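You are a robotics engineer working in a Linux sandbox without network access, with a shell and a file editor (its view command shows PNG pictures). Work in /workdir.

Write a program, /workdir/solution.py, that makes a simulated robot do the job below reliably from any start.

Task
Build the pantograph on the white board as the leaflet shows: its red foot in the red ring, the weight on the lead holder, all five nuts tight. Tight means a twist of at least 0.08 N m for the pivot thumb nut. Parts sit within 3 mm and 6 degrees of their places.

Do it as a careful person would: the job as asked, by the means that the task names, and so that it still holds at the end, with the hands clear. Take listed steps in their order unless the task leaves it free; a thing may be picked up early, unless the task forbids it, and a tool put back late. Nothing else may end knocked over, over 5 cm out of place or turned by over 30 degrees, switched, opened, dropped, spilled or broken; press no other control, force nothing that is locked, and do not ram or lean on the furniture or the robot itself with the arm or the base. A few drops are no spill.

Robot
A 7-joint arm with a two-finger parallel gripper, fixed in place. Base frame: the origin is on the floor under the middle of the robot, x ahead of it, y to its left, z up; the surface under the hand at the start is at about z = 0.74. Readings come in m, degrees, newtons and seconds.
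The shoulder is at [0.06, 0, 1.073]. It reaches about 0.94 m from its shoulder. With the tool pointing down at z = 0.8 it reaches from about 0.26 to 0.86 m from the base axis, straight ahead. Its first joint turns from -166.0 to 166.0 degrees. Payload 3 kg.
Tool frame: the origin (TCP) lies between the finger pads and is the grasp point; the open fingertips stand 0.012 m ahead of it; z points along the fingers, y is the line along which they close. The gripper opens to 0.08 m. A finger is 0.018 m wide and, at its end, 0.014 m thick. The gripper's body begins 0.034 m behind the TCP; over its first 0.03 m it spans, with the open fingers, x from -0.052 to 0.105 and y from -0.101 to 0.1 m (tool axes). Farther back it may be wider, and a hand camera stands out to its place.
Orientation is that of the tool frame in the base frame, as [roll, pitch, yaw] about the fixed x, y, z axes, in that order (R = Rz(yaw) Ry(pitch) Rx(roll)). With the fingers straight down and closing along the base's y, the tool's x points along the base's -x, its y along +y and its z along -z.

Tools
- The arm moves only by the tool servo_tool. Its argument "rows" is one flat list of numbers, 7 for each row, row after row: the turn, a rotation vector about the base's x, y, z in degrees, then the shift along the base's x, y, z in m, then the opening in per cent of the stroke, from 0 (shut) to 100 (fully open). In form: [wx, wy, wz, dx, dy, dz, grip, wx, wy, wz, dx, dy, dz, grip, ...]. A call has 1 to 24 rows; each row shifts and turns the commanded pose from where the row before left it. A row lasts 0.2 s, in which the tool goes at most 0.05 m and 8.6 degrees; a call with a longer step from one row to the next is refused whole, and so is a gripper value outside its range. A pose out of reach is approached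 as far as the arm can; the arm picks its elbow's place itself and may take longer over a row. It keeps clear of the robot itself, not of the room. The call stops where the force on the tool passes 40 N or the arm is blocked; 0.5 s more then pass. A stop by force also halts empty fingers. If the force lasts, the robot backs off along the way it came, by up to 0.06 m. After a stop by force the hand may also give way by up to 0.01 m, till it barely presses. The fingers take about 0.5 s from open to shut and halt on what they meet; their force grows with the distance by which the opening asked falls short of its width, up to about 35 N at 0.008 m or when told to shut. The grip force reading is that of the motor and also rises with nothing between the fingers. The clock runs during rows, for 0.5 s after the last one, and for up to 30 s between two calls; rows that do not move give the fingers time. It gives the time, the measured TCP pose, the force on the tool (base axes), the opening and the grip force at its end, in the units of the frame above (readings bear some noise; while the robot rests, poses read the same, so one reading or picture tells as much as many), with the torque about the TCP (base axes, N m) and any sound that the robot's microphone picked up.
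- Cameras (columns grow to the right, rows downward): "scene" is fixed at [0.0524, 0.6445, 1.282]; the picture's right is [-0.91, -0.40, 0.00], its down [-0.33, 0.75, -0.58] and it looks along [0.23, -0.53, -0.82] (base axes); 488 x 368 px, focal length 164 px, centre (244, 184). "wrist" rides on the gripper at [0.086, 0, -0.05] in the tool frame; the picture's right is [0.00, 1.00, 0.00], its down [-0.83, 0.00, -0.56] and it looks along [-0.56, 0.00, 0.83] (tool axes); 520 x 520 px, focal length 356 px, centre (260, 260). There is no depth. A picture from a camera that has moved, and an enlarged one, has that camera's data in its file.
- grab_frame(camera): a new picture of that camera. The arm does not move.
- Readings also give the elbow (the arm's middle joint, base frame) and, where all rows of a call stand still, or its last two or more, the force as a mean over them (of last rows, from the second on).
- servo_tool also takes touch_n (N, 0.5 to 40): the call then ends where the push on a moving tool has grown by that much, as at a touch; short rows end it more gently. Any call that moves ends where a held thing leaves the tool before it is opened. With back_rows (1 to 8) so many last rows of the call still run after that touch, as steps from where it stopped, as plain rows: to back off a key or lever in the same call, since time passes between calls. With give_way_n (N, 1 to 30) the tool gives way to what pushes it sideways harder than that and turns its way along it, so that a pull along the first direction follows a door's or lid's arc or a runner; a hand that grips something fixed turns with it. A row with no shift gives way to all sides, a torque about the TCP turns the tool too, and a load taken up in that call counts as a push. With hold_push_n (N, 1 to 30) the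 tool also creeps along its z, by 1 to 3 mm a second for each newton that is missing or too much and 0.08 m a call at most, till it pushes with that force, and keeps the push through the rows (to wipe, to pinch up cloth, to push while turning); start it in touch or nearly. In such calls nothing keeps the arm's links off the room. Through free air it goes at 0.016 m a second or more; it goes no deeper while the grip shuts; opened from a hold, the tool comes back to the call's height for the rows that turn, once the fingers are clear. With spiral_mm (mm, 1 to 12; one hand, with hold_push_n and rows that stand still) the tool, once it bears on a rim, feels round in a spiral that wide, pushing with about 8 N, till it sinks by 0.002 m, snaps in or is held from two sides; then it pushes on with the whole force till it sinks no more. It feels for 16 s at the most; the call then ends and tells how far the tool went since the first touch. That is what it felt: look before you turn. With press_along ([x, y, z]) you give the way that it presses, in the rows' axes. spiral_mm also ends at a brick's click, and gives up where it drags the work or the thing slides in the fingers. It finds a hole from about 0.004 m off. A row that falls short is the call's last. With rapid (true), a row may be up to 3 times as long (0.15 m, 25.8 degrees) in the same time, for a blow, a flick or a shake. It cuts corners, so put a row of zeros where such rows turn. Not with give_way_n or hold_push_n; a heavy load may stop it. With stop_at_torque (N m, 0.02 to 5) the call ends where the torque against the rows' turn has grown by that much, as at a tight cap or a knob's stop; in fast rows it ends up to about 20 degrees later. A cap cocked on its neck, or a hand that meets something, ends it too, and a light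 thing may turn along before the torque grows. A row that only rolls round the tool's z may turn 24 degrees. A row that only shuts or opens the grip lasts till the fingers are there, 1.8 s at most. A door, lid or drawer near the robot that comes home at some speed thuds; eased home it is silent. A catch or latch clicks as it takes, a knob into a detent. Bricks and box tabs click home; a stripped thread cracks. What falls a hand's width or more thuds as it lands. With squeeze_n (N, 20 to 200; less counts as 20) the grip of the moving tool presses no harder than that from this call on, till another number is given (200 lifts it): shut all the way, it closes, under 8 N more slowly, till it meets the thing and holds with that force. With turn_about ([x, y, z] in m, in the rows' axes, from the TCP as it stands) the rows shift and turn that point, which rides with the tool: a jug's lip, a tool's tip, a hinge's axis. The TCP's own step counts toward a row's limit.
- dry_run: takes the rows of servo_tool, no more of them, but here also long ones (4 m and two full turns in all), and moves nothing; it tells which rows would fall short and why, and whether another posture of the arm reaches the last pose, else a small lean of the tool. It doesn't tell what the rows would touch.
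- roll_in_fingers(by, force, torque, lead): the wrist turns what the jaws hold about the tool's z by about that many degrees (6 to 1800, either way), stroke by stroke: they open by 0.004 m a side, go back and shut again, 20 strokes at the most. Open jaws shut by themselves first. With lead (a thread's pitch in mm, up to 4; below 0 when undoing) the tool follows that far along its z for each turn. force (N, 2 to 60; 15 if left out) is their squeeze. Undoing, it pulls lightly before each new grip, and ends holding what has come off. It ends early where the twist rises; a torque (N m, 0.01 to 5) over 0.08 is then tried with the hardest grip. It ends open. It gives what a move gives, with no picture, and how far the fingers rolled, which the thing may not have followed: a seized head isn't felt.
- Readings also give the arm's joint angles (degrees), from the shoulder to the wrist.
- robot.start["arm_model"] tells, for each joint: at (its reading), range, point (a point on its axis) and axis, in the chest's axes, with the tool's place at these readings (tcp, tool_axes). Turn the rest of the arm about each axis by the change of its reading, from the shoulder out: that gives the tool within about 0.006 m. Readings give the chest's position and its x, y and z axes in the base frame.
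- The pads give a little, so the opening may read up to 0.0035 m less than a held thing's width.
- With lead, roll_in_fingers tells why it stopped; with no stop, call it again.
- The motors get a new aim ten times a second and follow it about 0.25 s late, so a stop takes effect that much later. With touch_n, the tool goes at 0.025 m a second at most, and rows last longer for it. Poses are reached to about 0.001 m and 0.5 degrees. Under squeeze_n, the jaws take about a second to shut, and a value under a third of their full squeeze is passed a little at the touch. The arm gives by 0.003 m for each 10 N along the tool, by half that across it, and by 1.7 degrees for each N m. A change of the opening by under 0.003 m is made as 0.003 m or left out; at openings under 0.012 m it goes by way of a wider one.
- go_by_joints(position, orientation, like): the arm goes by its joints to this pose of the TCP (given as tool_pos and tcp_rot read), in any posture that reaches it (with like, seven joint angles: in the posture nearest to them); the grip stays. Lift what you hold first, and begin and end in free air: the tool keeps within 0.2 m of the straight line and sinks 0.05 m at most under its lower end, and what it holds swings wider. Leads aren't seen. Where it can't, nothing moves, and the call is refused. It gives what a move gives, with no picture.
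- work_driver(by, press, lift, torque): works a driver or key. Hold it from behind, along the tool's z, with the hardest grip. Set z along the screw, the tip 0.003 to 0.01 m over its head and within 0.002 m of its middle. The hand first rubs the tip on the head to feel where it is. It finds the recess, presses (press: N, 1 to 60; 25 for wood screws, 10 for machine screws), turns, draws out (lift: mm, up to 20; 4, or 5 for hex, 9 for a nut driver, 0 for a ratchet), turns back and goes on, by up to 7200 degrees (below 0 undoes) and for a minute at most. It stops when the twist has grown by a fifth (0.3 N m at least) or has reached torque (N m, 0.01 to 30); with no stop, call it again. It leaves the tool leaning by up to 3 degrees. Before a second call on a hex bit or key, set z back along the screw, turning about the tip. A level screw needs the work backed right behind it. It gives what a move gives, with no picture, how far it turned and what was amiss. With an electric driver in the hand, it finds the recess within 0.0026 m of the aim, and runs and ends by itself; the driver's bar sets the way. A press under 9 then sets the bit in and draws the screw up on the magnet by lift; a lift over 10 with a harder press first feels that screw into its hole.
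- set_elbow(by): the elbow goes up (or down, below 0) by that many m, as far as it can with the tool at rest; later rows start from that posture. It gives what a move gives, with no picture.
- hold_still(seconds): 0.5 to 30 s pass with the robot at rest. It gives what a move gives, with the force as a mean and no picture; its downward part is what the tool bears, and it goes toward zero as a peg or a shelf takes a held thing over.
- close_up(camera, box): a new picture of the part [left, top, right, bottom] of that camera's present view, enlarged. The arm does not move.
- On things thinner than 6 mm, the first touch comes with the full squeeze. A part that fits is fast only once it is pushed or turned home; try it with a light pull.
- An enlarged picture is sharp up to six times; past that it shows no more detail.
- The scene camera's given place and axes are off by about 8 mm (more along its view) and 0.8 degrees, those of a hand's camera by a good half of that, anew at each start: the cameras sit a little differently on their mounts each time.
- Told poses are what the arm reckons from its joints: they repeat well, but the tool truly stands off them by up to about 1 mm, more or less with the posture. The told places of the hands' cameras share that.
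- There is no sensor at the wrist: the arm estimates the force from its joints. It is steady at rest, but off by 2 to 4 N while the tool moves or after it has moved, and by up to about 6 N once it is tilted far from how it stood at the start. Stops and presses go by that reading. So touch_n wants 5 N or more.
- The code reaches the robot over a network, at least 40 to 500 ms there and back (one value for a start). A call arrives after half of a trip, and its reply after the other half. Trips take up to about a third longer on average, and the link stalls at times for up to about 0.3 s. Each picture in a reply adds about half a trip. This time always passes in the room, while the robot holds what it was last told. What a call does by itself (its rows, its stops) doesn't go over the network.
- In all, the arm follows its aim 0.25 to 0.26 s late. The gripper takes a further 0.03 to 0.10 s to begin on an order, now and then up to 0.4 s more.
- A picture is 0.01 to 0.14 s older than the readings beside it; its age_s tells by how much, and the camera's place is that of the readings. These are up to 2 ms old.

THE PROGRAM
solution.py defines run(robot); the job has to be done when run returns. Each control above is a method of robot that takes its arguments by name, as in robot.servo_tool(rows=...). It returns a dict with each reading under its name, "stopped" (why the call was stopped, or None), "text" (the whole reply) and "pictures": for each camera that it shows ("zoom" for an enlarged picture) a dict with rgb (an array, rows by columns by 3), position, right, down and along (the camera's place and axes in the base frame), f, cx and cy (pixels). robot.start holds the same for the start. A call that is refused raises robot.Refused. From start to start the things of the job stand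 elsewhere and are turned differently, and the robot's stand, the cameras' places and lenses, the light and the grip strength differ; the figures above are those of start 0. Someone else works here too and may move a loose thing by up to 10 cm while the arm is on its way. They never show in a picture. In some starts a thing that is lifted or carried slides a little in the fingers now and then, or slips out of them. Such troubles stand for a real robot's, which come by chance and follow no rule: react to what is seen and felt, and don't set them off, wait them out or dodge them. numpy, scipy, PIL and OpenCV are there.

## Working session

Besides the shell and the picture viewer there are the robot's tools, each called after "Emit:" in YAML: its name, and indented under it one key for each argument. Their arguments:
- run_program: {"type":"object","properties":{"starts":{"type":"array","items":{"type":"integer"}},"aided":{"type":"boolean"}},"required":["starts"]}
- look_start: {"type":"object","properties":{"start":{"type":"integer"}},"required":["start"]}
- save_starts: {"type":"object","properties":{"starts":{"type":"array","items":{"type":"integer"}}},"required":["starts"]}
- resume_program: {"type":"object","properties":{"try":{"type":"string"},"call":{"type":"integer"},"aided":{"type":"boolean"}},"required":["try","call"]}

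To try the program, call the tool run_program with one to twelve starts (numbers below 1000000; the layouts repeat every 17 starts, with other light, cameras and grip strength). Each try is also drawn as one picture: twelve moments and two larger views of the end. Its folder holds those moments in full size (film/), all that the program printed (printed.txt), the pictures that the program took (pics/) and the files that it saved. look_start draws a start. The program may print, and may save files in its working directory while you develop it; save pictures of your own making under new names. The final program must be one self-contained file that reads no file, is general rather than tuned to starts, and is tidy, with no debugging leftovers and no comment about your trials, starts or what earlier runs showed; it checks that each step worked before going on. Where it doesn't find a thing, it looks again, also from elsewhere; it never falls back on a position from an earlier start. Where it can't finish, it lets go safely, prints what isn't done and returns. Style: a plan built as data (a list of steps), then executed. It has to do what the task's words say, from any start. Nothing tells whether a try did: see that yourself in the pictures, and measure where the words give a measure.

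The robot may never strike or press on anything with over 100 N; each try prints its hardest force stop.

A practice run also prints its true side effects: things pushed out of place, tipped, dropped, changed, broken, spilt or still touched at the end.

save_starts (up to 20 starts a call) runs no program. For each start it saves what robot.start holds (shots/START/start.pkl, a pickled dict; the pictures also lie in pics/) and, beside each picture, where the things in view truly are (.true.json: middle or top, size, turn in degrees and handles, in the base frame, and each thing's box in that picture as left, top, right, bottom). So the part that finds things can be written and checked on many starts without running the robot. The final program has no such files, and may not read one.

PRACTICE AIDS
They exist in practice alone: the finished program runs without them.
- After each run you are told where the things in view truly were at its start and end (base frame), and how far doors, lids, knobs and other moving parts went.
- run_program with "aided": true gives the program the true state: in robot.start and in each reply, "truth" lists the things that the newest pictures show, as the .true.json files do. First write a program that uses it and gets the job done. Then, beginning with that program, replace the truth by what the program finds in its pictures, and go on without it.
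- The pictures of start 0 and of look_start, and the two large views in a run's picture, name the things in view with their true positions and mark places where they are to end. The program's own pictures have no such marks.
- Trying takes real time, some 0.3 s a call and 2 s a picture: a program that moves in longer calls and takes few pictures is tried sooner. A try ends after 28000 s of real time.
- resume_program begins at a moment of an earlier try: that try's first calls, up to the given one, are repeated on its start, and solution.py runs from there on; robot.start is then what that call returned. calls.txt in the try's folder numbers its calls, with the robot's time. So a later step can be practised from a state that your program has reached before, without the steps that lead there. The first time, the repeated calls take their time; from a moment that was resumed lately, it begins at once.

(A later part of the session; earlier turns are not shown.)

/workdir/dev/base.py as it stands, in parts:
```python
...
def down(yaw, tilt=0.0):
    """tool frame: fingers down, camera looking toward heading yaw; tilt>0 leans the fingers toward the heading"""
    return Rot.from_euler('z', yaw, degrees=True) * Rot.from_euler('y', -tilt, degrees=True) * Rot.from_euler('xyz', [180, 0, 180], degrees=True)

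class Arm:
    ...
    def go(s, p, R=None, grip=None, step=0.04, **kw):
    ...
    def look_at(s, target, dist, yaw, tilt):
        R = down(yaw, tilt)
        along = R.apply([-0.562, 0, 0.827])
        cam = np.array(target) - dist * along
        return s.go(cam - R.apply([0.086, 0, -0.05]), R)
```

Emit:
run_program:
  starts: [1]

```text
start 1: the program ran to its end; ended at 6 s after 8 calls; force stops 0; side effects: none; picture: runs/003_start1/film.png
truly, at the start (base frame, m): long pale bar middle [0.726, 0.156, 0.765], turned 0.0 degrees; short pale bar middle [0.58, 0.235, 0.765], turned 0.0 degrees; long dark bar middle [0.641, -0.33, 0.769], turned 0.0 degrees; short dark bar middle [0.58, -0.395, 0.764], turned 0.0 degrees; lead holder middle [0.75, 0.235, 0.789], turned -90.0 degrees; ring weight middle [0.778, -0.453, 0.755], turned -176.0 degrees; pivot thumb nut middle [0.557, -0.446, 0.755], turned -117.0 degrees; pivot thumb nut middle [0.479, -0.456, 0.755], turned 158.0 degrees; pivot thumb nut middle [0.608, -0.463, 0.755], turned 26.0 degrees; pivot thumb nut middle [0.763, -0.397, 0.755], turned 66.0 degrees; pivot thumb nut middle [0.683, -0.395, 0.755], turned 20.0 degrees; white drawing board middle [0.64, -0.08, 0.764], turned -90.0 degrees; pantograph kit board middle [0.64, -0.08, 0.76], turned -90.0 degrees
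truly, at the end (base frame, m): long pale bar middle [0.726, 0.156, 0.765], turned 0.0 degrees; short pale bar middle [0.58, 0.235, 0.765], turned 0.0 degrees; long dark bar middle [0.641, -0.33, 0.769], turned 0.0 degrees; short dark bar middle [0.58, -0.395, 0.764], turned 0.0 degrees; lead holder middle [0.75, 0.235, 0.789], turned -90.0 degrees; ring weight middle [0.778, -0.453, 0.755], turned -176.0 degrees; pivot thumb nut middle [0.557, -0.446, 0.755], turned -117.0 degrees; pivot thumb nut middle [0.479, -0.456, 0.755], turned 158.0 degrees; pivot thumb nut middle [0.608, -0.463, 0.755], turned 26.0 degrees; pivot thumb nut middle [0.763, -0.397, 0.755], turned 66.0 degrees; pivot thumb nut middle [0.683, -0.395, 0.755], turned 20.0 degrees; pantograph leaflet middle [0.948, -0.093, 0.873], turned -90.0 degrees; white drawing board middle [0.64, -0.08, 0.764], turned -90.0 degrees; pantograph kit board middle [0.64, -0.08, 0.76], turned -90.0 degrees
t: 1.3
tool_pos: [0.5989, -0.0617, 1.0737]
tcp_rot: [180.0, 0.0, -180.0]
wrist_force: [1.9, 0.1, 0.5]
ft_torque: [0.1, 0.14, -0.01]
gripper_width: 0.0802
grasp_force: 0.1
joint angles: [-5.8, -1.0, -0.7, 119.3, -0.1, 61.7, -6.5]
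elbow: [0.1369, -0.0088, 1.3899]
joints allow a turn about the tool's z of: [120.0, -200.0]
chest position: [0.0002, 0.0, 1.073]
chest axes: [[1.0, 0.0, -0.0001], [0.0, 1.0, 0.0], [0.0001, 0.0, 1.0]]
dict_keys(['stopped', 'text', 't', 'tool_pos', 'tcp_rot', 'wrist_force', 'ft_torque', 'gripper_width', 'grasp_force', 'joint angles', 'elbow', "joints allow a turn about the tool's z of", 'chest position', 'chest axes', 'pictures']) dict_keys([])
t: 3.1
tool_pos: [0.7655, -0.0802, 1.0523]
tcp_rot: [180.0, 19.7, -179.9]
wrist_force: [-1.9, 1.7, 1.7]
ft_torque: [-0.19, -0.25, -0.08]
gripper_width: 0.0802
grasp_force: 0.1
joint angles: [-6.5, 20.0, -0.3, 100.5, 3.9, 40.1, -9.4]
elbow: [0.244, -0.022, 1.342]
joints allow a turn about the tool's z of: [150.0, -230.0]
chest position: [0.0001, 0.0, 1.073]
chest axes: [[1.0, 0.0, 0.0], [0.0, 1.0, 0.0], [0.0, 0.0, 1.0]]
taken
3.25 times; it has an f, cx and cy of its own {'position': array([ 0.6665, -0.0804,  1.0695]), 'right': array([0.0017, 1.    , 0.0013]), 'down': array([ 0.585, -0.002,  0.811]), 'along': array([ 8.11e-01, -6.00e-04, -5.85e-01]), 'f': 1158.7, 'cx': 0.0, 'cy': 97.5, 'age_s': 0.032, 'rgb': (520, 520, 3)}
```

```bash
cd /workdir; ls -R runs/003_start1; cat runs/003_start1/calls.txt; python3 -c "
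from PIL import Image
import glob
f=sorted(glob.glob('runs/003_start1/pics/*.png'))
print(f)
ims=[Image.open(x).rotate(180) for x in f[-6:]]
M=Image.new('RGB',(1560,1040))
for k,i in enumerate(ims): M.paste(i,(k%3*520,k//3*520))
M.save('tmp/a.png')"
```

```text
runs/003_start1:
calls.txt
film
film.png
pics
printed.txt
solution.py

runs/003_start1/film:
00_0s.png
01_0s.png
02_0s.png
03_5s.png
04_5s.png
05_5s.png
06_5s.png
07_5s.png
08_5s.png
09_6s.png
10_6s.png
11_6s.png

runs/003_start1/pics:
000_scene.json
000_scene.png
000_wrist.json
000_wrist.png
003_wrist.json
003_wrist.png
004_zoom.json
004_zoom.png
005_zoom.json
005_zoom.png
006_zoom.json
006_zoom.png
007_zoom.json
007_zoom.png
009_zoom.json
009_zoom.png
1 1.3 s servo_tool
2 3.1 s servo_tool
3 3.4 s grab_frame
4 3.9 s close_up
5 4.3 s close_up
6 4.8 s close_up
7 5.2 s close_up
8 5.7 s close_up
['runs/003_start1/pics/000_scene.png', 'runs/003_start1/pics/000_wrist.png', 'runs/003_start1/pics/003_wrist.png', 'runs/003_start1/pics/004_zoom.png', 'runs/003_start1/pics/005_zoom.png', 'runs/003_start1/pics/006_zoom.png', 'runs/003_start1/pics/007_zoom.png', 'runs/003_start1/pics/009_zoom.png']
```

View /workdir/tmp/a.png

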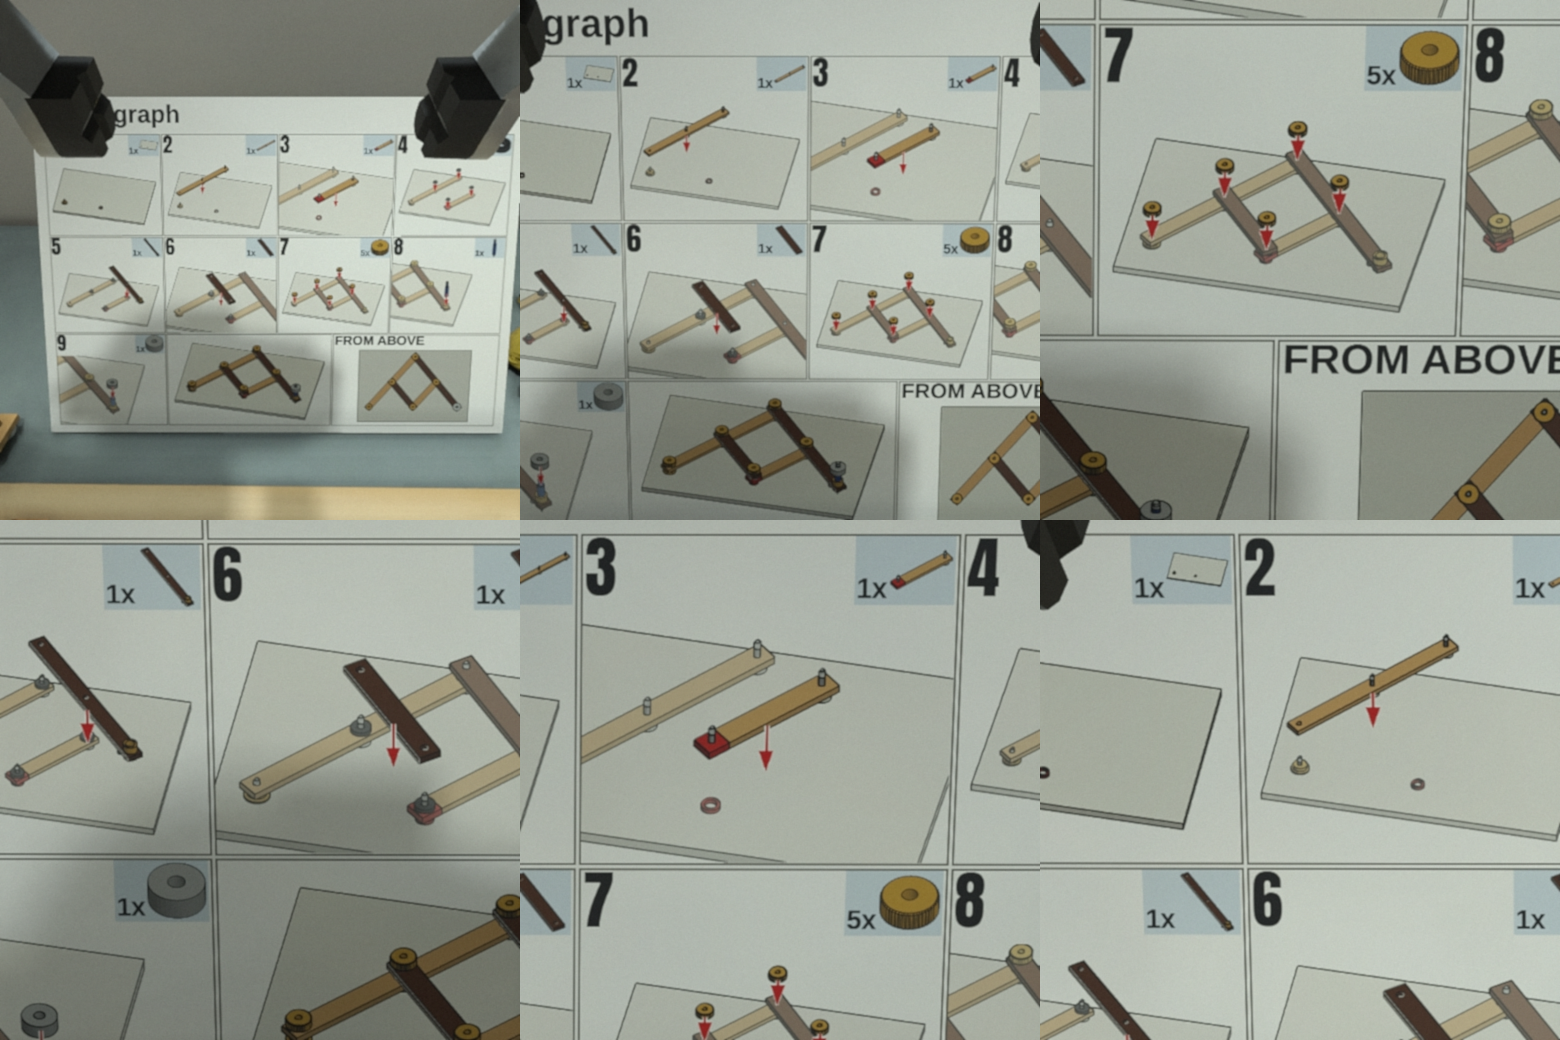

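```bash
cd /workdir; cat dev/base.py > solution.py; cat >> solution.py <<'E'

def proj(pic, P):
    d = np.array(P) - pic['position']
    z = d @ pic['along']
    return np.array([pic['cx'] + pic['f'] * (d @ pic['right']) / z, pic['cy'] + pic['f'] * (d @ pic['down']) / z])

def run(robot):
    a = Arm(robot)
    r = a.go(a.p + [0.1, 0, 0.03])
    a.look_at([0.96, -0.08, 0.86], 0.36, 0, 20)
    def z(name, x, y, s):
        r = robot.close_up(camera='wrist', box=[int(520-x-s), int(520-y-s), int(520-x+s), int(520-y+s)])
        Image.fromarray(r['pictures']['zoom']['rgb']).rotate(180).save(name + '.png')
    z('l4', 452, 185, 62); z('l5', 108, 285, 60); z('l8', 448, 285, 60); z('l9', 110, 380, 60); z('lf', 255, 380, 80); z('lt', 415, 385, 62)
    def shot(name, P, dist, yaw, tilt, half):
        a.look_at(P, dist, yaw, tilt)
        r = robot.hold_still(seconds=0.5)
        r = robot.close_up(camera='wrist', box=[260-half, 260-half, 260+half, 260+half])
        Image.fromarray(r['pictures']['zoom']['rgb']).rotate(180).save(name + '.png')
    a.go([0.6,0,1.0], down(0))
    shot('p1', [0.726, 0.156, 0.765], 0.27, 80, 15, 200)
    shot('p2', [0.58, 0.235, 0.765], 0.25, 80, 15, 130)
    shot('p3', [0.58, 0.305, 0.765], 0.25, 80, 15, 90)
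    shot('p4', [0.75, 0.235, 0.785], 0.25, 40, 15, 90)
    shot('p5', [0.56, 0.07, 0.765], 0.22, 0, 15, 60)
    shot('p6', [0.56, -0.08, 0.765], 0.22, 0, 15, 60)
    shot('q1', [0.641, -0.33, 0.769], 0.27, -80, 15, 200)
    shot('q2', [0.75, -0.33, 0.769], 0.22, -60, 15, 70)
    shot('q3', [0.58, -0.395, 0.764], 0.25, -80, 15, 130)
    shot('q4', [0.778, -0.44, 0.755], 0.22, -40, 15, 90)
    shot('q5', [0.479, -0.456, 0.755], 0.22, -40, 15, 60)
    shot('q6', [0.64, -0.08, 0.755], 0.42, 0, -25, 200)
E
cat > dev/mont.py <<'E'
import sys
from PIL import Image
out=sys.argv[1]; cols=int(sys.argv[2]); s=int(sys.argv[3]); fs=sys.argv[4:]
rows=(len(fs)+cols-1)//cols
M=Image.new('RGB',(cols*s,rows*s))
for k,f in enumerate(fs):
    i=Image.open(f).convert('RGB'); i.thumbnail((s,s)) if max(i.size)>s else None
    M.paste(i,(k%cols*s,k//cols*s))
M.save(out)
E
```

```text
(no output)
```

Emit:
run_program:
  starts: [1]

```text
start 1: the program ran to its end; ended at 62 s after 45 calls; force stops 0; side effects: none; picture: runs/004_start1/film.png
truly, at the start (base frame, m): long pale bar middle [0.726, 0.156, 0.765], turned 0.0 degrees; short pale bar middle [0.58, 0.235, 0.765], turned 0.0 degrees; long dark bar middle [0.641, -0.33, 0.769], turned 0.0 degrees; short dark bar middle [0.58, -0.395, 0.764], turned 0.0 degrees; lead holder middle [0.75, 0.235, 0.789], turned -90.0 degrees; ring weight middle [0.778, -0.453, 0.755], turned -176.0 degrees; pivot thumb nut middle [0.557, -0.446, 0.755], turned -117.0 degrees; pivot thumb nut middle [0.479, -0.456, 0.755], turned 158.0 degrees; pivot thumb nut middle [0.608, -0.463, 0.755], turned 26.0 degrees; pivot thumb nut middle [0.763, -0.397, 0.755], turned 66.0 degrees; pivot thumb nut middle [0.683, -0.395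, 0.755], turned 20.0 degrees; white drawing board middle [0.64, -0.08, 0.764], turned -90.0 degrees; pantograph kit board middle [0.64, -0.08, 0.76], turned -90.0 degrees
truly, at the end (base frame, m): long pale bar middle [0.726, 0.156, 0.765], turned 0.0 degrees; short pale bar middle [0.58, 0.235, 0.765], turned 0.0 degrees; long dark bar middle [0.641, -0.33, 0.769], turned 0.0 degrees; short dark bar middle [0.58, -0.395, 0.764], turned 0.0 degrees; lead holder middle [0.75, 0.235, 0.789], turned -90.0 degrees; ring weight middle [0.778, -0.453, 0.755], turned -176.0 degrees; pivot thumb nut middle [0.557, -0.446, 0.755], turned -117.0 degrees; pivot thumb nut middle [0.479, -0.456, 0.755], turned 158.0 degrees; pivot thumb nut middle [0.608, -0.463, 0.755], turned 26.0 degrees; pivot thumb nut middle [0.763, -0.397, 0.755], turned 66.0 degrees; pivot thumb nut middle [0.683, -0.395, 0.755], turned 20.0 degrees; white drawing board middle [0.64, -0.08, 0.764], turned -90.0 degrees; pantograph kit board middle [0.64, -0.08, 0.76], turned -90.0 degrees; pantograph leaflet middle [0.948, -0.093, 0.873], turned -90.0 degrees
```

```bash
cd /workdir/runs/004_start1; ls; python3 ../../dev/mont.py ../../tmp/a.png 3 520 l4.png l5.png l8.png l9.png lf.png lt.png;  python3 ../../dev/mont.py ../../tmp/b.png 3 520 p?.png;  python3 ../../dev/mont.py ../../tmp/c.png 3 520 q?.png
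```

```text
calls.txt
film
film.png
l4.png
l5.png
l8.png
l9.png
lf.png
lt.png
p1.png
p2.png
p3.png
p4.png
p5.png
p6.png
pics
printed.txt
q1.png
q2.png
q3.png
q4.png
q5.png
q6.png
solution.py
```

View /workdir/tmp/a.png

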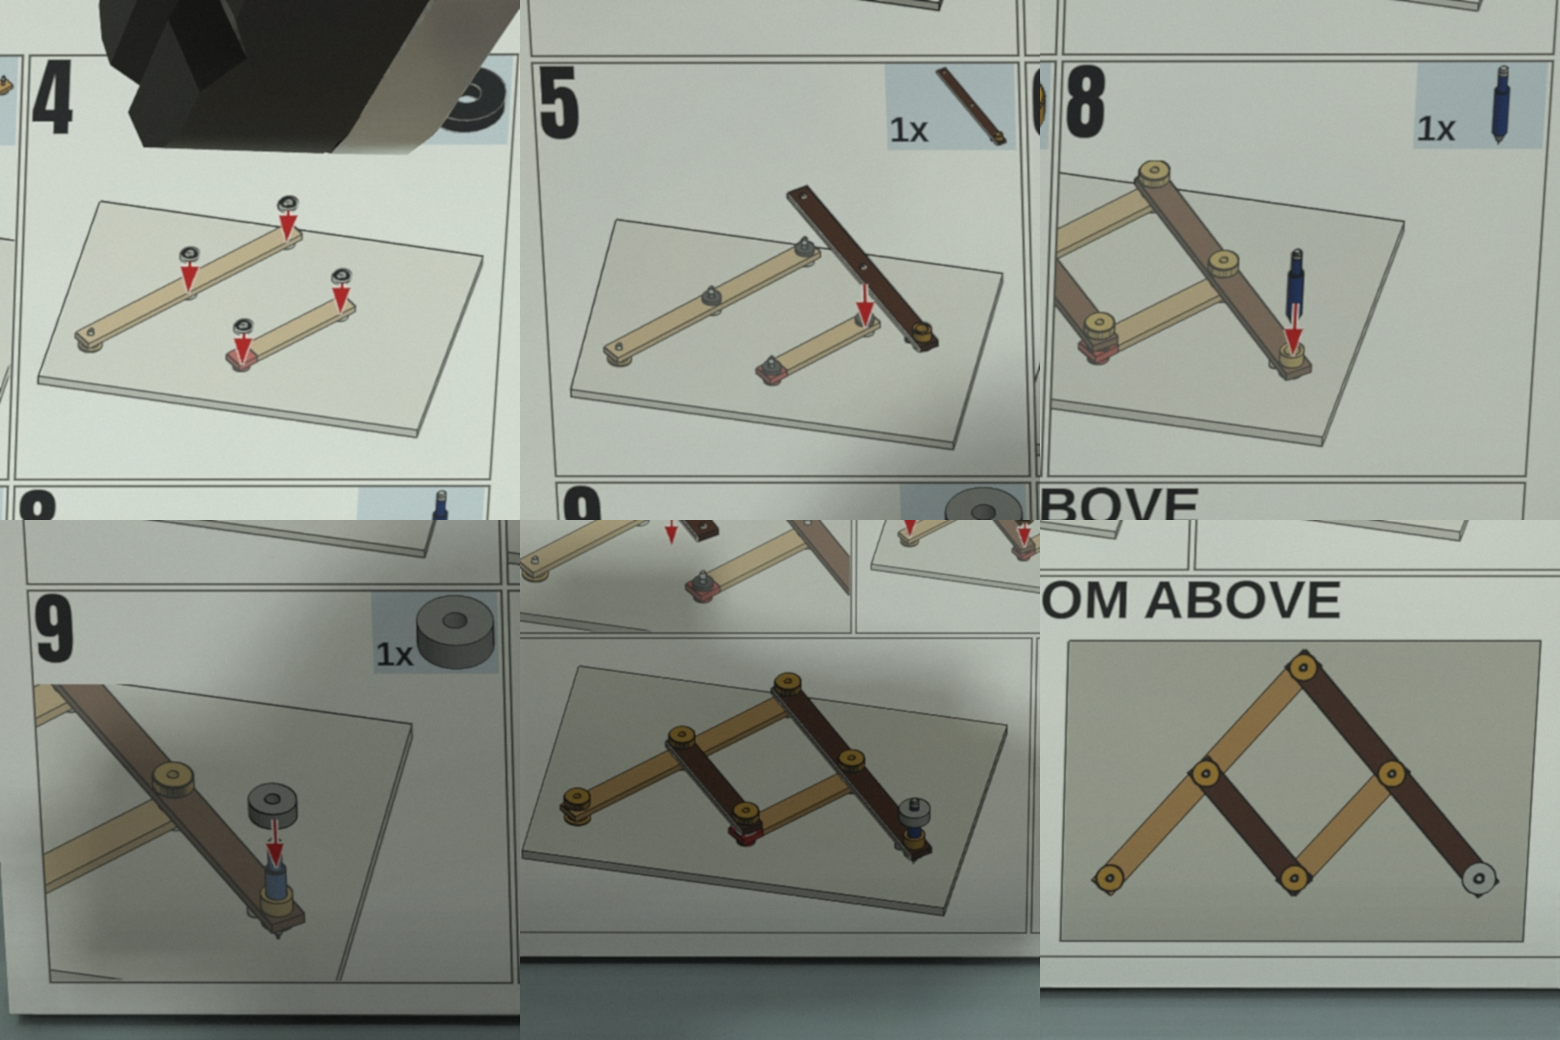

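View /workdir/tmp/b.png

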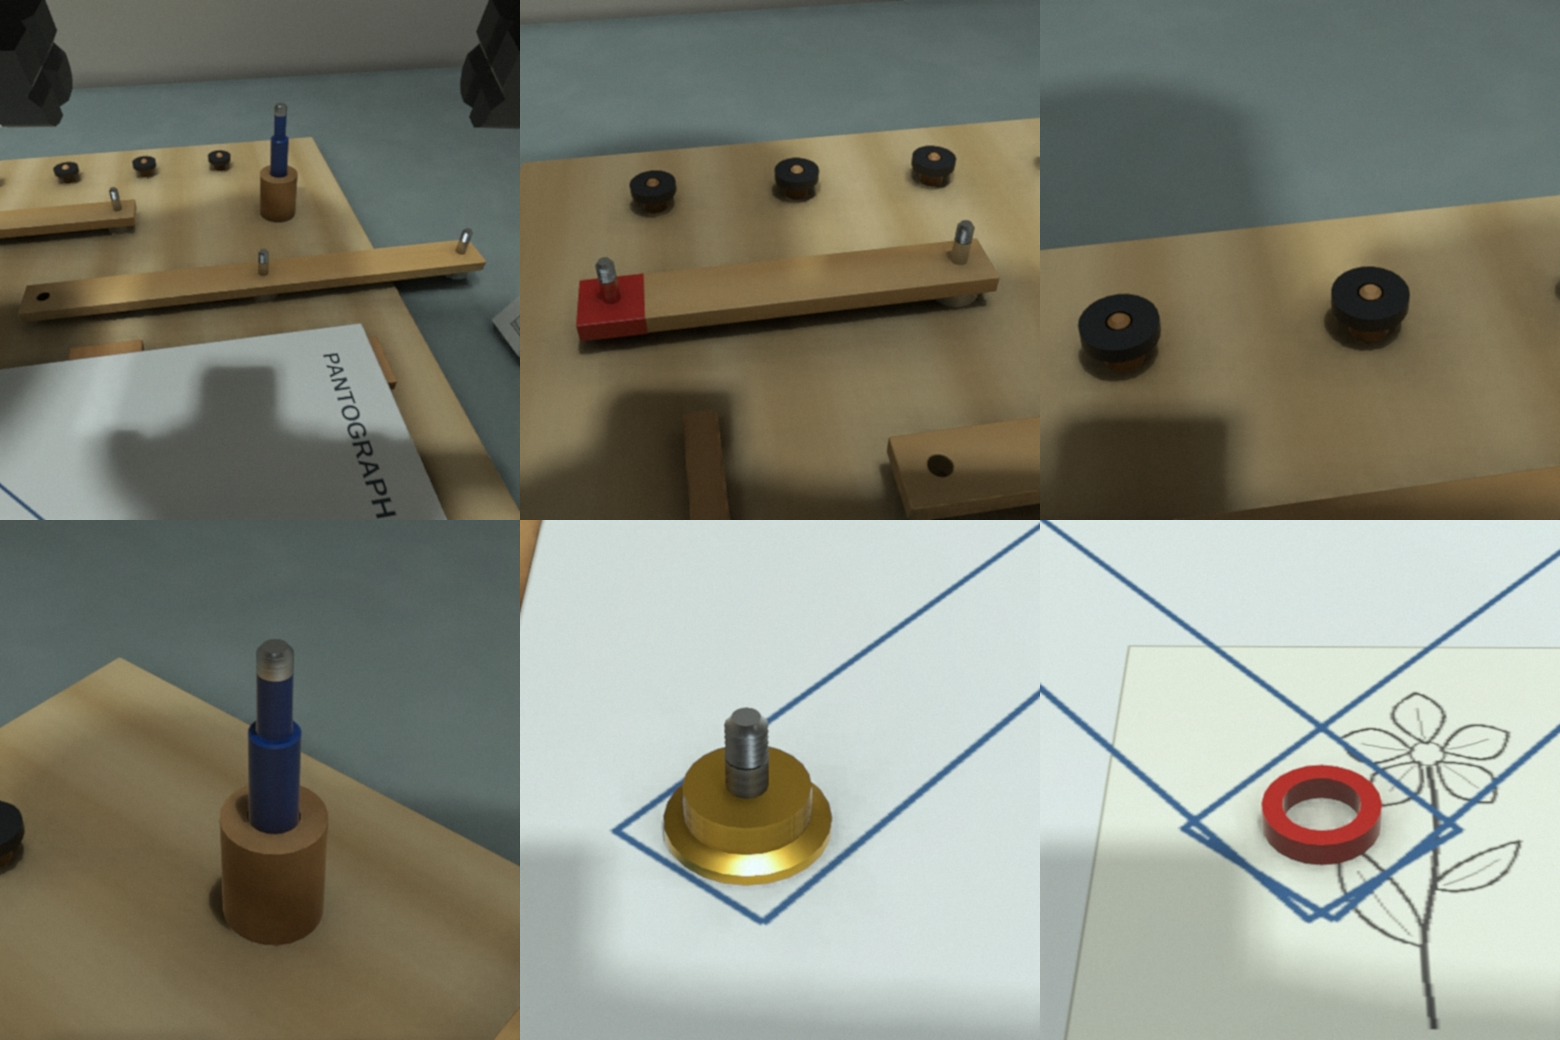

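View /workdir/tmp/c.png

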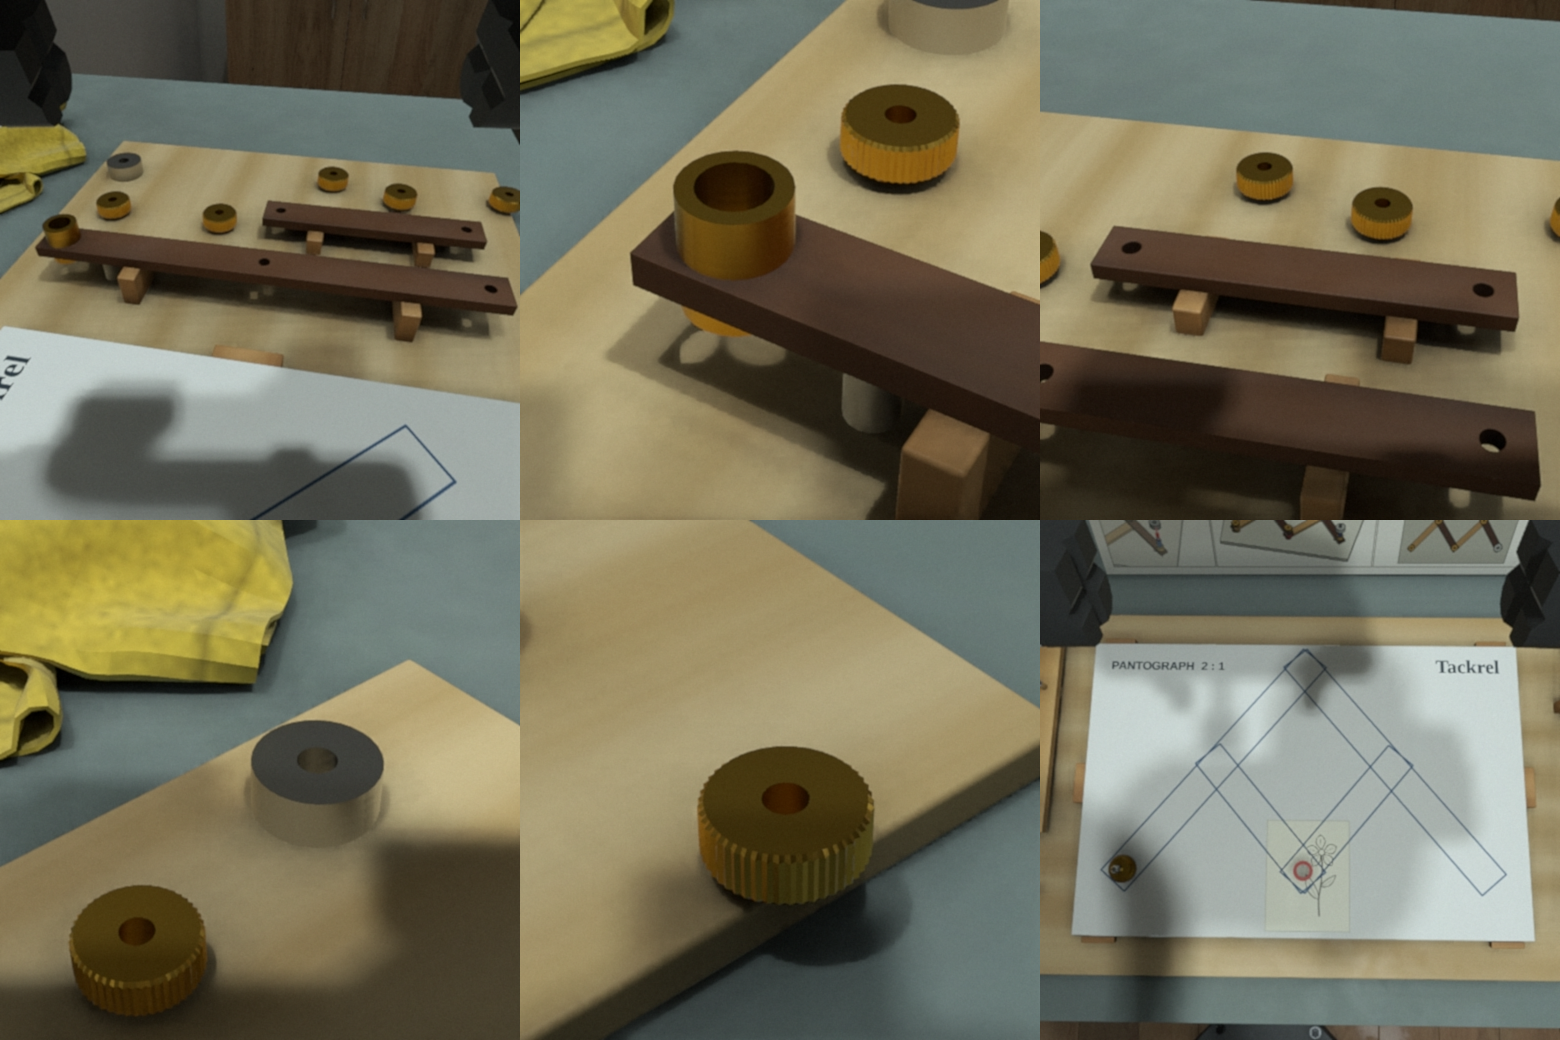

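```bash
cd /workdir; python3 - <<'E'
import json
for i in range(17):
    T={}
    for c in('scene','wrist'):
        for t in json.load(open(f'shots/{i}/pics/000_{c}.true.json'))['things']:
            T[(t['name'],tuple(t['centre']))]=t
    for t in T.values():
        if t['tilt']!=0 or t['foot_top_z'][0]<0.7485 and 'board' not in t['name']: print(i,t)
E
cat dev/base.py > solution.py; cat >> solution.py <<'E'
import pickle
def run(robot):
    a = Arm(robot)
    C = np.array([0.64, -0.08, 0.758])
    out = []
    def shot(name, P, dist, yaw, tilt, half=None):
        a.look_at(P, dist, yaw, tilt)
        r = robot.hold_still(seconds=0.5)
        r = robot.grab_frame(camera='wrist') if half is None else robot.close_up(camera='wrist', box=[260-half, 260-half, 260+half, 260+half])
        pic = list(r['pictures'].values())[0]
        out.append((name, pic, {k: v for k, v in a.last.items() if k != 'pictures'}))
    for yaw, tilt, dist in [(0,-25,0.36),(0,0,0.3),(45,0,0.3),(90,0,0.3),(90,-20,0.25),(45,-20,0.3),(0,15,0.3),(-45,0,0.3),(-90,0,0.3),(-90,-20,0.25),(-45,-10,0.2),(0,0,0.18)]:
        shot('cal', C, dist, yaw, tilt)
    # arm behaviour
    a.go([0.6,-0.08,0.85], down(0))
    for d in ([0,0,0],[0.0003,0,0],[0.0003,0,0],[0,0.0003,0],[0,0.0003,0],[0,0,0.0003],[0,0,0],[-0.001,0,0],[0,-0.001,0],[0,0,0]):
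        a.last = robot.servo_tool(rows=[0,0,0]+d+[100]); print(d, a.last['t'], a.last['tool_pos'], a.last['tcp_rot'], a.last['wrist_force'])
    for w in (0.2,0.2,-0.2,-0.2):
        a.last = robot.servo_tool(rows=[0,0,w,0,0,0,100]); print(w, a.last['t'], a.last['tool_pos'], a.last['tcp_rot'], a.last['wrist_force'])
    for g in (100, 50, 30, 0):
        a.grip = g
        a.last = robot.servo_tool(rows=[0,0,0,0,0,0,g]); print(g, a.last['t'], a.last['gripper_width'], a.last['grasp_force'])
        r = robot.grab_frame(camera='wrist'); print(r.keys())
        out.append(('fing', r['pictures']['wrist'], {k: v for k, v in a.last.items() if k != 'pictures'}))
        if g in (50,30):
            r = robot.grab_frame(camera='scene')
    # touch the board
    a.go([0.6,-0.16,0.785], down(0))
    for g in (0, 40):
        a.go([0.6,-0.16,0.780], down(0), grip=g)
        r = robot.servo_tool(rows=[0,0,0,0,0,-0.001,g]*20, touch_n=5); print(r['text']); a.last = r
        r = robot.hold_still(seconds=0.5); print(r['text'])
    a.go([0.6,-0.16,0.9], down(0))
    pickle.dump(out, open('data.pkl', 'wb'))
E
```

```text
2 {'name': 'pivot thumb nut', 'centre': [0.53, 0.035, 0.746], 'size': [0.024, 0.024, 0.012], 'yaw': -38.0, 'tilt': 0, 'foot_top_z': [0.74, 0.752], 'box': [281, 149, 303, 173]}
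3 {'name': 'pivot thumb nut', 'centre': [0.618, -0.026, 0.751], 'size': [0.024, 0.024, 0.012], 'yaw': 19.0, 'tilt': 49, 'foot_top_z': [0.735, 0.766], 'box': [281, 275, 300, 295]}
4 {'name': 'pivot thumb nut', 'centre': [0.485, -0.042, 0.748], 'size': [0.024, 0.024, 0.012], 'yaw': 147.0, 'tilt': 21, 'foot_top_z': [0.737, 0.759]}
4 {'name': 'pantograph leaflet', 'centre': [0.596, 0.55, 0.873], 'size': [0.42, 0.193, 0.265], 'yaw': -42.0, 'tilt': 0, 'foot_top_z': [0.74, 1.005], 'box': [246, 133, 520, 520]}
5 {'name': 'pivot thumb nut', 'centre': [0.532, 0.05, 0.746], 'size': [0.024, 0.024, 0.012], 'yaw': -136.0, 'tilt': 0, 'foot_top_z': [0.74, 0.752]}
6 {'name': 'short pale bar', 'centre': [0.221, 0.666, 0.76], 'size': [0.142, 0.022, 0.031], 'yaw': 67.0, 'tilt': 4, 'foot_top_z': [0.74, 0.781]}
6 {'name': 'pivot thumb nut', 'centre': [0.571, -0.008, 0.746], 'size': [0.024, 0.024, 0.012], 'yaw': -28.0, 'tilt': 180, 'foot_top_z': [0.74, 0.752], 'box': [17, 354, 37, 369]}
7 {'name': 'pivot thumb nut', 'centre': [0.587, 0.075, 0.75], 'size': [0.024, 0.024, 0.012], 'yaw': -167.0, 'tilt': 47, 'foot_top_z': [0.735, 0.766], 'box': [112, 296, 130, 317]}
10 {'name': 'pivot thumb nut', 'centre': [0.685, -0.098, 0.751], 'size': [0.024, 0.024, 0.012], 'yaw': -50.0, 'tilt': 90, 'foot_top_z': [0.735, 0.767]}
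12 {'name': 'short pale bar', 'centre': [0.095, 0.563, 0.76], 'size': [0.142, 0.022, 0.031], 'yaw': 24.0, 'tilt': 4, 'foot_top_z': [0.739, 0.782]}
12 {'name': 'pivot thumb nut', 'centre': [0.476, 0.11, 0.751], 'size': [0.024, 0.024, 0.012], 'yaw': -46.0, 'tilt': 90, 'foot_top_z': [0.735, 0.767], 'box': [174, 153, 194, 175]}
12 {'name': 'pivot thumb nut', 'centre': [0.536, 0.048, 0.751], 'size': [0.024, 0.024, 0.012], 'yaw': 141.0, 'tilt': 90, 'foot_top_z': [0.735, 0.767], 'box': [130, 204, 147, 224]}
15 {'name': 'long pale bar', 'centre': [0.351, 0.519, 0.765], 'size': [0.262, 0.022, 0.031], 'yaw': 46.0, 'tilt': 1, 'foot_top_z': [0.746, 0.784]}
15 {'name': 'short pale bar', 'centre': [0.084, 0.52, 0.756], 'size': [0.142, 0.022, 0.031], 'yaw': 51.0, 'tilt': 2, 'foot_top_z': [0.74, 0.773]}
15 {'name': 'pivot thumb nut', 'centre': [0.583, -0.068, 0.748], 'size': [0.024, 0.024, 0.012], 'yaw': -49.0, 'tilt': 24, 'foot_top_z': [0.736, 0.76], 'box': [0, 271, 4, 285]}
16 {'name': 'short pale bar', 'centre': [0.066, 0.477, 0.76], 'size': [0.142, 0.022, 0.031], 'yaw': -30.0, 'tilt': 4, 'foot_top_z': [0.739, 0.782]}
16 {'name': 'pivot thumb nut', 'centre': [0.532, -0.016, 0.751], 'size': [0.024, 0.024, 0.012], 'yaw': 130.0, 'tilt': 90, 'foot_top_z': [0.735, 0.767], 'box': [213, 107, 241, 135]}
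```

Emit:
run_program:
  starts: [1]

```text
start 1: the program ran to its end; ended at 82 s after 69 calls; force stops 0; side effects: none; picture: runs/005_start1/film.png
truly, at the start (base frame, m): long pale bar middle [0.726, 0.156, 0.765], turned 0.0 degrees; short pale bar middle [0.58, 0.235, 0.765], turned 0.0 degrees; long dark bar middle [0.641, -0.33, 0.769], turned 0.0 degrees; short dark bar middle [0.58, -0.395, 0.764], turned 0.0 degrees; lead holder middle [0.75, 0.235, 0.789], turned -90.0 degrees; ring weight middle [0.778, -0.453, 0.755], turned -176.0 degrees; pivot thumb nut middle [0.557, -0.446, 0.755], turned -117.0 degrees; pivot thumb nut middle [0.479, -0.456, 0.755], turned 158.0 degrees; pivot thumb nut middle [0.608, -0.463, 0.755], turned 26.0 degrees; pivot thumb nut middle [0.763, -0.397, 0.755], turned 66.0 degrees; pivot thumb nut middle [0.683, -0.395, 0.755], turned 20.0 degrees; white drawing board middle [0.64, -0.08, 0.764], turned -90.0 degrees; pantograph kit board middle [0.64, -0.08, 0.76], turned -90.0 degrees
truly, at the end (base frame, m): long pale bar middle [0.726, 0.156, 0.765], turned 0.0 degrees; short pale bar middle [0.58, 0.235, 0.765], turned 0.0 degrees; long dark bar middle [0.641, -0.33, 0.769], turned 0.0 degrees; short dark bar middle [0.58, -0.395, 0.764], turned 0.0 degrees; lead holder middle [0.75, 0.235, 0.789], turned -90.0 degrees; ring weight middle [0.778, -0.453, 0.755], turned -176.0 degrees; pivot thumb nut middle [0.557, -0.446, 0.755], turned -116.0 degrees; pivot thumb nut middle [0.479, -0.456, 0.755], turned 159.0 degrees; pivot thumb nut middle [0.608, -0.463, 0.755], turned 26.0 degrees; pivot thumb nut middle [0.763, -0.397, 0.755], turned 66.0 degrees; pivot thumb nut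 middle [0.683, -0.395, 0.755], turned 20.0 degrees; white drawing board middle [0.64, -0.08, 0.764], turned -90.0 degrees; pantograph kit board middle [0.64, -0.08, 0.76], turned -90.0 degrees; pantograph leaflet middle [0.948, -0.093, 0.873], turned -90.0 degrees
7, 0.8502] [-179.8, -0.2, 179.7] [0.1, 0.2, 1.9]
0.2 57.3 [0.5996, -0.0808, 0.8502] [-179.8, -0.2, -179.8] [-0.5, -0.3, 1.0]
-0.2 58.3 [0.5996, -0.0808, 0.8502] [-179.8, -0.2, -179.8] [-0.5, -0.4, 1.1]
-0.2 59.4 [0.5996, -0.0808, 0.8502] [-179.8, -0.2, 179.7] [0.6, 1.2, 1.6]
100 60.4 0.0802 0.1
dict_keys(['stopped', 'text', 'taken', 'pictures'])
50 62.0 0.0399 0.0
dict_keys(['stopped', 'text', 'taken', 'pictures'])
30 64.2 0.0239 0.1
dict_keys(['stopped', 'text', 'taken', 'pictures'])
0 66.3 0.0 29.6
dict_keys(['stopped', 'text', 'taken', 'pictures'])
t: 72.5
tool_pos: [0.5996, -0.1613, 0.7714]
tcp_rot: [180.0, 0.0, -179.7]
wrist_force: [-0.2, 1.0, 1.1]
ft_torque: [-0.01, -0.03, 0.16]
gripper_width: 0.0
grasp_force: 29.3
joint angles: [-19.4, 32.9, 2.5, 122.6, -3.2, 24.5, -14.7]
elbow: [0.2881, -0.077, 1.2941]
joints allow a turn about the tool's z of: [170.0, -230.0]
chest position: [0.0001, 0.0, 1.073]
chest axes: [[1.0, 0.0, 0.0], [0.0, 1.0, 0.0], [0.0, 0.0, 1.0]]
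stopped in row 12: the force on the tool changed by as much as was asked; the commanded pose now lies on the row's line, as far along as the tool got
t: 73.8
tool_pos: [0.5996, -0.1613, 0.7713]
tcp_rot: [180.0, 0.1, -179.7]
wrist_force: [-0.3, 0.8, 1.1]
mean force: [-0.36, 0.89, 1.03]
ft_torque: [0.01, -0.04, 0.16]
gripper_width: 0.0
grasp_force: 29.4
joint angles: [-19.4, 32.9, 2.5, 122.6, -3.2, 24.5, -14.7]
elbow: [0.2879, -0.077, 1.2931]
chest position: [0.0001, 0.0, 1.073]
chest axes: [[1.0, 0.0, 0.0], [0.0, 1.0, 0.0], [0.0, 0.0, 1.0]]
t: 78.5
tool_pos: [0.6002, -0.1595, 0.7713]
tcp_rot: [180.0, 0.0, -179.7]
wrist_force: [0.1, 1.9, 1.7]
ft_torque: [0.0, -0.03, -0.05]
gripper_width: 0.0319
grasp_force: 0.1
joint angles: [-19.2, 32.9, 2.4, 122.6, -3.2, 24.5, -14.5]
elbow: [0.2888, -0.076, 1.2928]
joints allow a turn about the tool's z of: [170.0, -230.0]
chest position: [0.0001, 0.0, 1.073]
chest axes: [[1.0, 0.0, 0.0], [0.0, 1.0, 0.0], [0.0, 0.0, 1.0]]
stopped in row 12: the force on the tool changed by as much as was asked; the commanded pose now lies on the row's line, as far along as the tool got
t: 79.8
tool_pos: [0.6003, -0.1595, 0.7712]
tcp_rot: [180.0, 0.1, -179.7]
wrist_force: [0.2, 2.0, 1.6]
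mean force: [0.07, 1.91, 1.72]
ft_torque: [-0.01, -0.02, -0.05]
gripper_width: 0.0319
grasp_force: 0.0
joint angles: [-19.2, 32.9, 2.4, 122.6, -3.2, 24.5, -14.5]
elbow: [0.2888, -0.076, 1.2928]
chest position: [0.0001, 0.0, 1.073]
chest axes: [[1.0, 0.0, 0.0], [0.0, 1.0, 0.0], [0.0, 0.0, 1.0]]
```

```bash
cd /workdir; head -20 runs/005_start1/printed.txt; cp runs/005_start1/data.pkl tmp/cal1.pkl
cat dev/base.py > solution.py; cat >> solution.py <<'E'
import pickle
def proj(pic, P):
    d = np.array(P) - pic['position']
    z = d @ pic['along']
    return np.array([pic['cx'] + pic['f'] * (d @ pic['right']) / z, pic['cy'] + pic['f'] * (d @ pic['down']) / z])
def run(robot):
    a = Arm(robot)
    sc = robot.start['pictures']['scene']
    P = sc['position'] + 0.42 * sc['along']
    h = np.degrees(np.arctan2(sc['along'][1], sc['along'][0]))
    P[2] = sc['position'][2] - 0.07
    out = []
    for k, (yaw, g) in enumerate([(h - 90, 30), (h-180, 100), (h-180, 30)]):
        a.go(P, down(yaw), grip=g)
        robot.hold_still(seconds=0.5)
        u = proj(sc, P + [0, 0, 0.05])
        r = robot.close_up(camera='scene', box=[int(u[0] - 60), int(u[1] - 45), int(u[0] + 60), int(u[1] + 45)])
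        Image.fromarray(r['pictures']['zoom']['rgb']).save(f'g{k}.png')
        out.append((r['pictures']['zoom'], a.last))
        print(a.last['tool_pos'], a.last['tcp_rot'])
    r = robot.close_up(camera='wrist', box=[130, 260, 390, 520])
    Image.fromarray(r['pictures']['zoom']['rgb']).save(f'g3.png')
    pickle.dump(out, open('data.pkl', 'wb'))
E
```

```text
[0, 0, 0] 46.2 [0.6002, -0.0801, 0.8501] [-179.8, -0.2, 179.7] [2.2, 1.0, 1.4]
[0.0003, 0, 0] 47.2 [0.6001, -0.0802, 0.8501] [-179.8, -0.2, 179.7] [2.1, 0.9, 1.4]
[0.0003, 0, 0] 48.2 [0.6001, -0.0802, 0.8501] [-179.8, -0.2, 179.7] [2.0, 1.0, 1.4]
[0, 0.0003, 0] 49.2 [0.6001, -0.0802, 0.8501] [-179.8, -0.2, 179.7] [2.0, 0.9, 1.4]
[0, 0.0003, 0] 50.2 [0.6001, -0.0802, 0.8501] [-179.8, -0.2, 179.7] [2.3, 0.8, 1.3]
[0, 0, 0.0003] 51.2 [0.6001, -0.0802, 0.8501] [-179.8, -0.2, 179.7] [2.0, 0.7, 1.5]
[0, 0, 0] 52.3 [0.6001, -0.0802, 0.8501] [-179.8, -0.2, 179.7] [2.0, 0.8, 1.4]
[-0.001, 0, 0] 53.3 [0.5998, -0.0791, 0.8504] [-179.8, -0.2, 179.7] [1.4, 0.7, 1.6]
[0, -0.001, 0] 54.3 [0.5996, -0.0809, 0.8502] [-179.8, -0.2, 179.7] [0.1, 0.1, 1.8]
[0, 0, 0] 55.3 [0.5996, -0.0807, 0.8502] [-179.8, -0.2, 179.7] [0.3, 0.1, 2.0]
0.2 56.3 [0.5996, -0.0807, 0.8502] [-179.8, -0.2, 179.7] [0.1, 0.2, 1.9]
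0.2 57.3 [0.5996, -0.0808, 0.8502] [-179.8, -0.2, -179.8] [-0.5, -0.3, 1.0]
-0.2 58.3 [0.5996, -0.0808, 0.8502] [-179.8, -0.2, -179.8] [-0.5, -0.4, 1.1]
-0.2 59.4 [0.5996, -0.0808, 0.8502] [-179.8, -0.2, 179.7] [0.6, 1.2, 1.6]
100 60.4 0.0802 0.1
dict_keys(['stopped', 'text', 'taken', 'pictures'])
50 62.0 0.0399 0.0
dict_keys(['stopped', 'text', 'taken', 'pictures'])
30 64.2 0.0239 0.1
dict_keys(['stopped', 'text', 'taken', 'pictures'])
```

Emit:
run_program:
  starts: [1]

```text
start 1: the program crashed; ended at 5 s after 3 calls; force stops 0; side effects: none; picture: runs/006_start1/film.png
truly, at the start (base frame, m): long pale bar middle [0.726, 0.156, 0.765], turned 0.0 degrees; short pale bar middle [0.58, 0.235, 0.765], turned 0.0 degrees; long dark bar middle [0.641, -0.33, 0.769], turned 0.0 degrees; short dark bar middle [0.58, -0.395, 0.764], turned 0.0 degrees; lead holder middle [0.75, 0.235, 0.789], turned -90.0 degrees; ring weight middle [0.778, -0.453, 0.755], turned -176.0 degrees; pivot thumb nut middle [0.557, -0.446, 0.755], turned -117.0 degrees; pivot thumb nut middle [0.479, -0.456, 0.755], turned 158.0 degrees; pivot thumb nut middle [0.608, -0.463, 0.755], turned 26.0 degrees; pivot thumb nut middle [0.763, -0.397, 0.755], turned 66.0 degrees; pivot thumb nut middle [0.683, -0.395, 0.755], turned 20.0 degrees; white drawing board middle [0.64, -0.08, 0.764], turned -90.0 degrees; pantograph kit board middle [0.64, -0.08, 0.76], turned -90.0 degrees
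truly, at the end (base frame, m): long pale bar middle [0.726, 0.156, 0.765], turned 0.0 degrees; short pale bar middle [0.58, 0.235, 0.765], turned 0.0 degrees; long dark bar middle [0.641, -0.33, 0.769], turned 0.0 degrees; short dark bar middle [0.58, -0.395, 0.764], turned 0.0 degrees; lead holder middle [0.75, 0.235, 0.789], turned -90.0 degrees; ring weight middle [0.778, -0.453, 0.755], turned -176.0 degrees; pivot thumb nut middle [0.557, -0.446, 0.755], turned -117.0 degrees; pivot thumb nut middle [0.479, -0.456, 0.755], turned 158.0 degrees; pivot thumb nut middle [0.608, -0.463, 0.755], turned 26.0 degrees; pivot thumb nut middle [0.763, -0.397, 0.755], turned 66.0 degrees; pivot thumb nut middle [0.683, -0.395, 0.755], turned 20.0 degrees
Traceback (most recent call last):
  File "solution.py", line 48, in run
    r = robot.close_up(camera='scene', box=[int(u[0] - 60), int(u[1] - 45), int(u[0] + 60), int(u[1] + 45)])
Refused: -14 is not a number from 0 to 368
```

```bash
cd /workdir; python3 - <<'E'
s=open('solution.py').read()
s=s.replace("P[2] = sc['position'][2] - 0.07","P[2] = sc['position'][2] - 0.12; P[:2] = sc['position'][:2] + 0.33*sc['along'][:2]/np.linalg.norm(sc['along'][:2])")
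s=s.replace("box=[int(u[0] - 60), int(u[1] - 45), int(u[0] + 60), int(u[1] + 45)]","box=[int(u[0] - 80), max(0,int(u[1] - 60)), int(u[0] + 80), max(0,int(u[1] - 60))+120]")
s+='''
    a.go([0.6,-0.08,0.85], down(0), grip=50)
    cmd = np.zeros(3)
    def mv(d, n=1, still=0, w=(0,0,0)):
        nonlocal cmd
        cmd += np.array(d)*n
        a.last = robot.servo_tool(rows=(list(w)+list(d)+[50])*n+[0,0,0,0,0,0,50]*still)
        e = (a.p - [0.6,-0.08,0.85] - cmd)*1000
        print(np.round(np.array(d)*1000,2), n, still, 'err', np.round(e,1), a.last['tcp_rot'], a.last['wrist_force'])
    for i in range(4): mv([0,0,0], 5)
    for i in range(8): mv([0.0005,0,0])
    for i in range(8): mv([0,0.0005,0])
    for i in range(6): mv([0,0,-0.002])
    for i in range(3): mv([0,0,0.004],5); mv([0,0,-0.004],5)
    for i in range(3): mv([0,0,0.001],10,5); mv([0,0,-0.001],10,5)
    for i in range(2): mv([0.004,0,0],5); mv([-0.004,0,0],5)
    for i in range(2): mv([0,0.004,0],5); mv([0,-0.004,0],5)
'''
open('solution.py','w').write(s)
E
```

```text
(no output)
```

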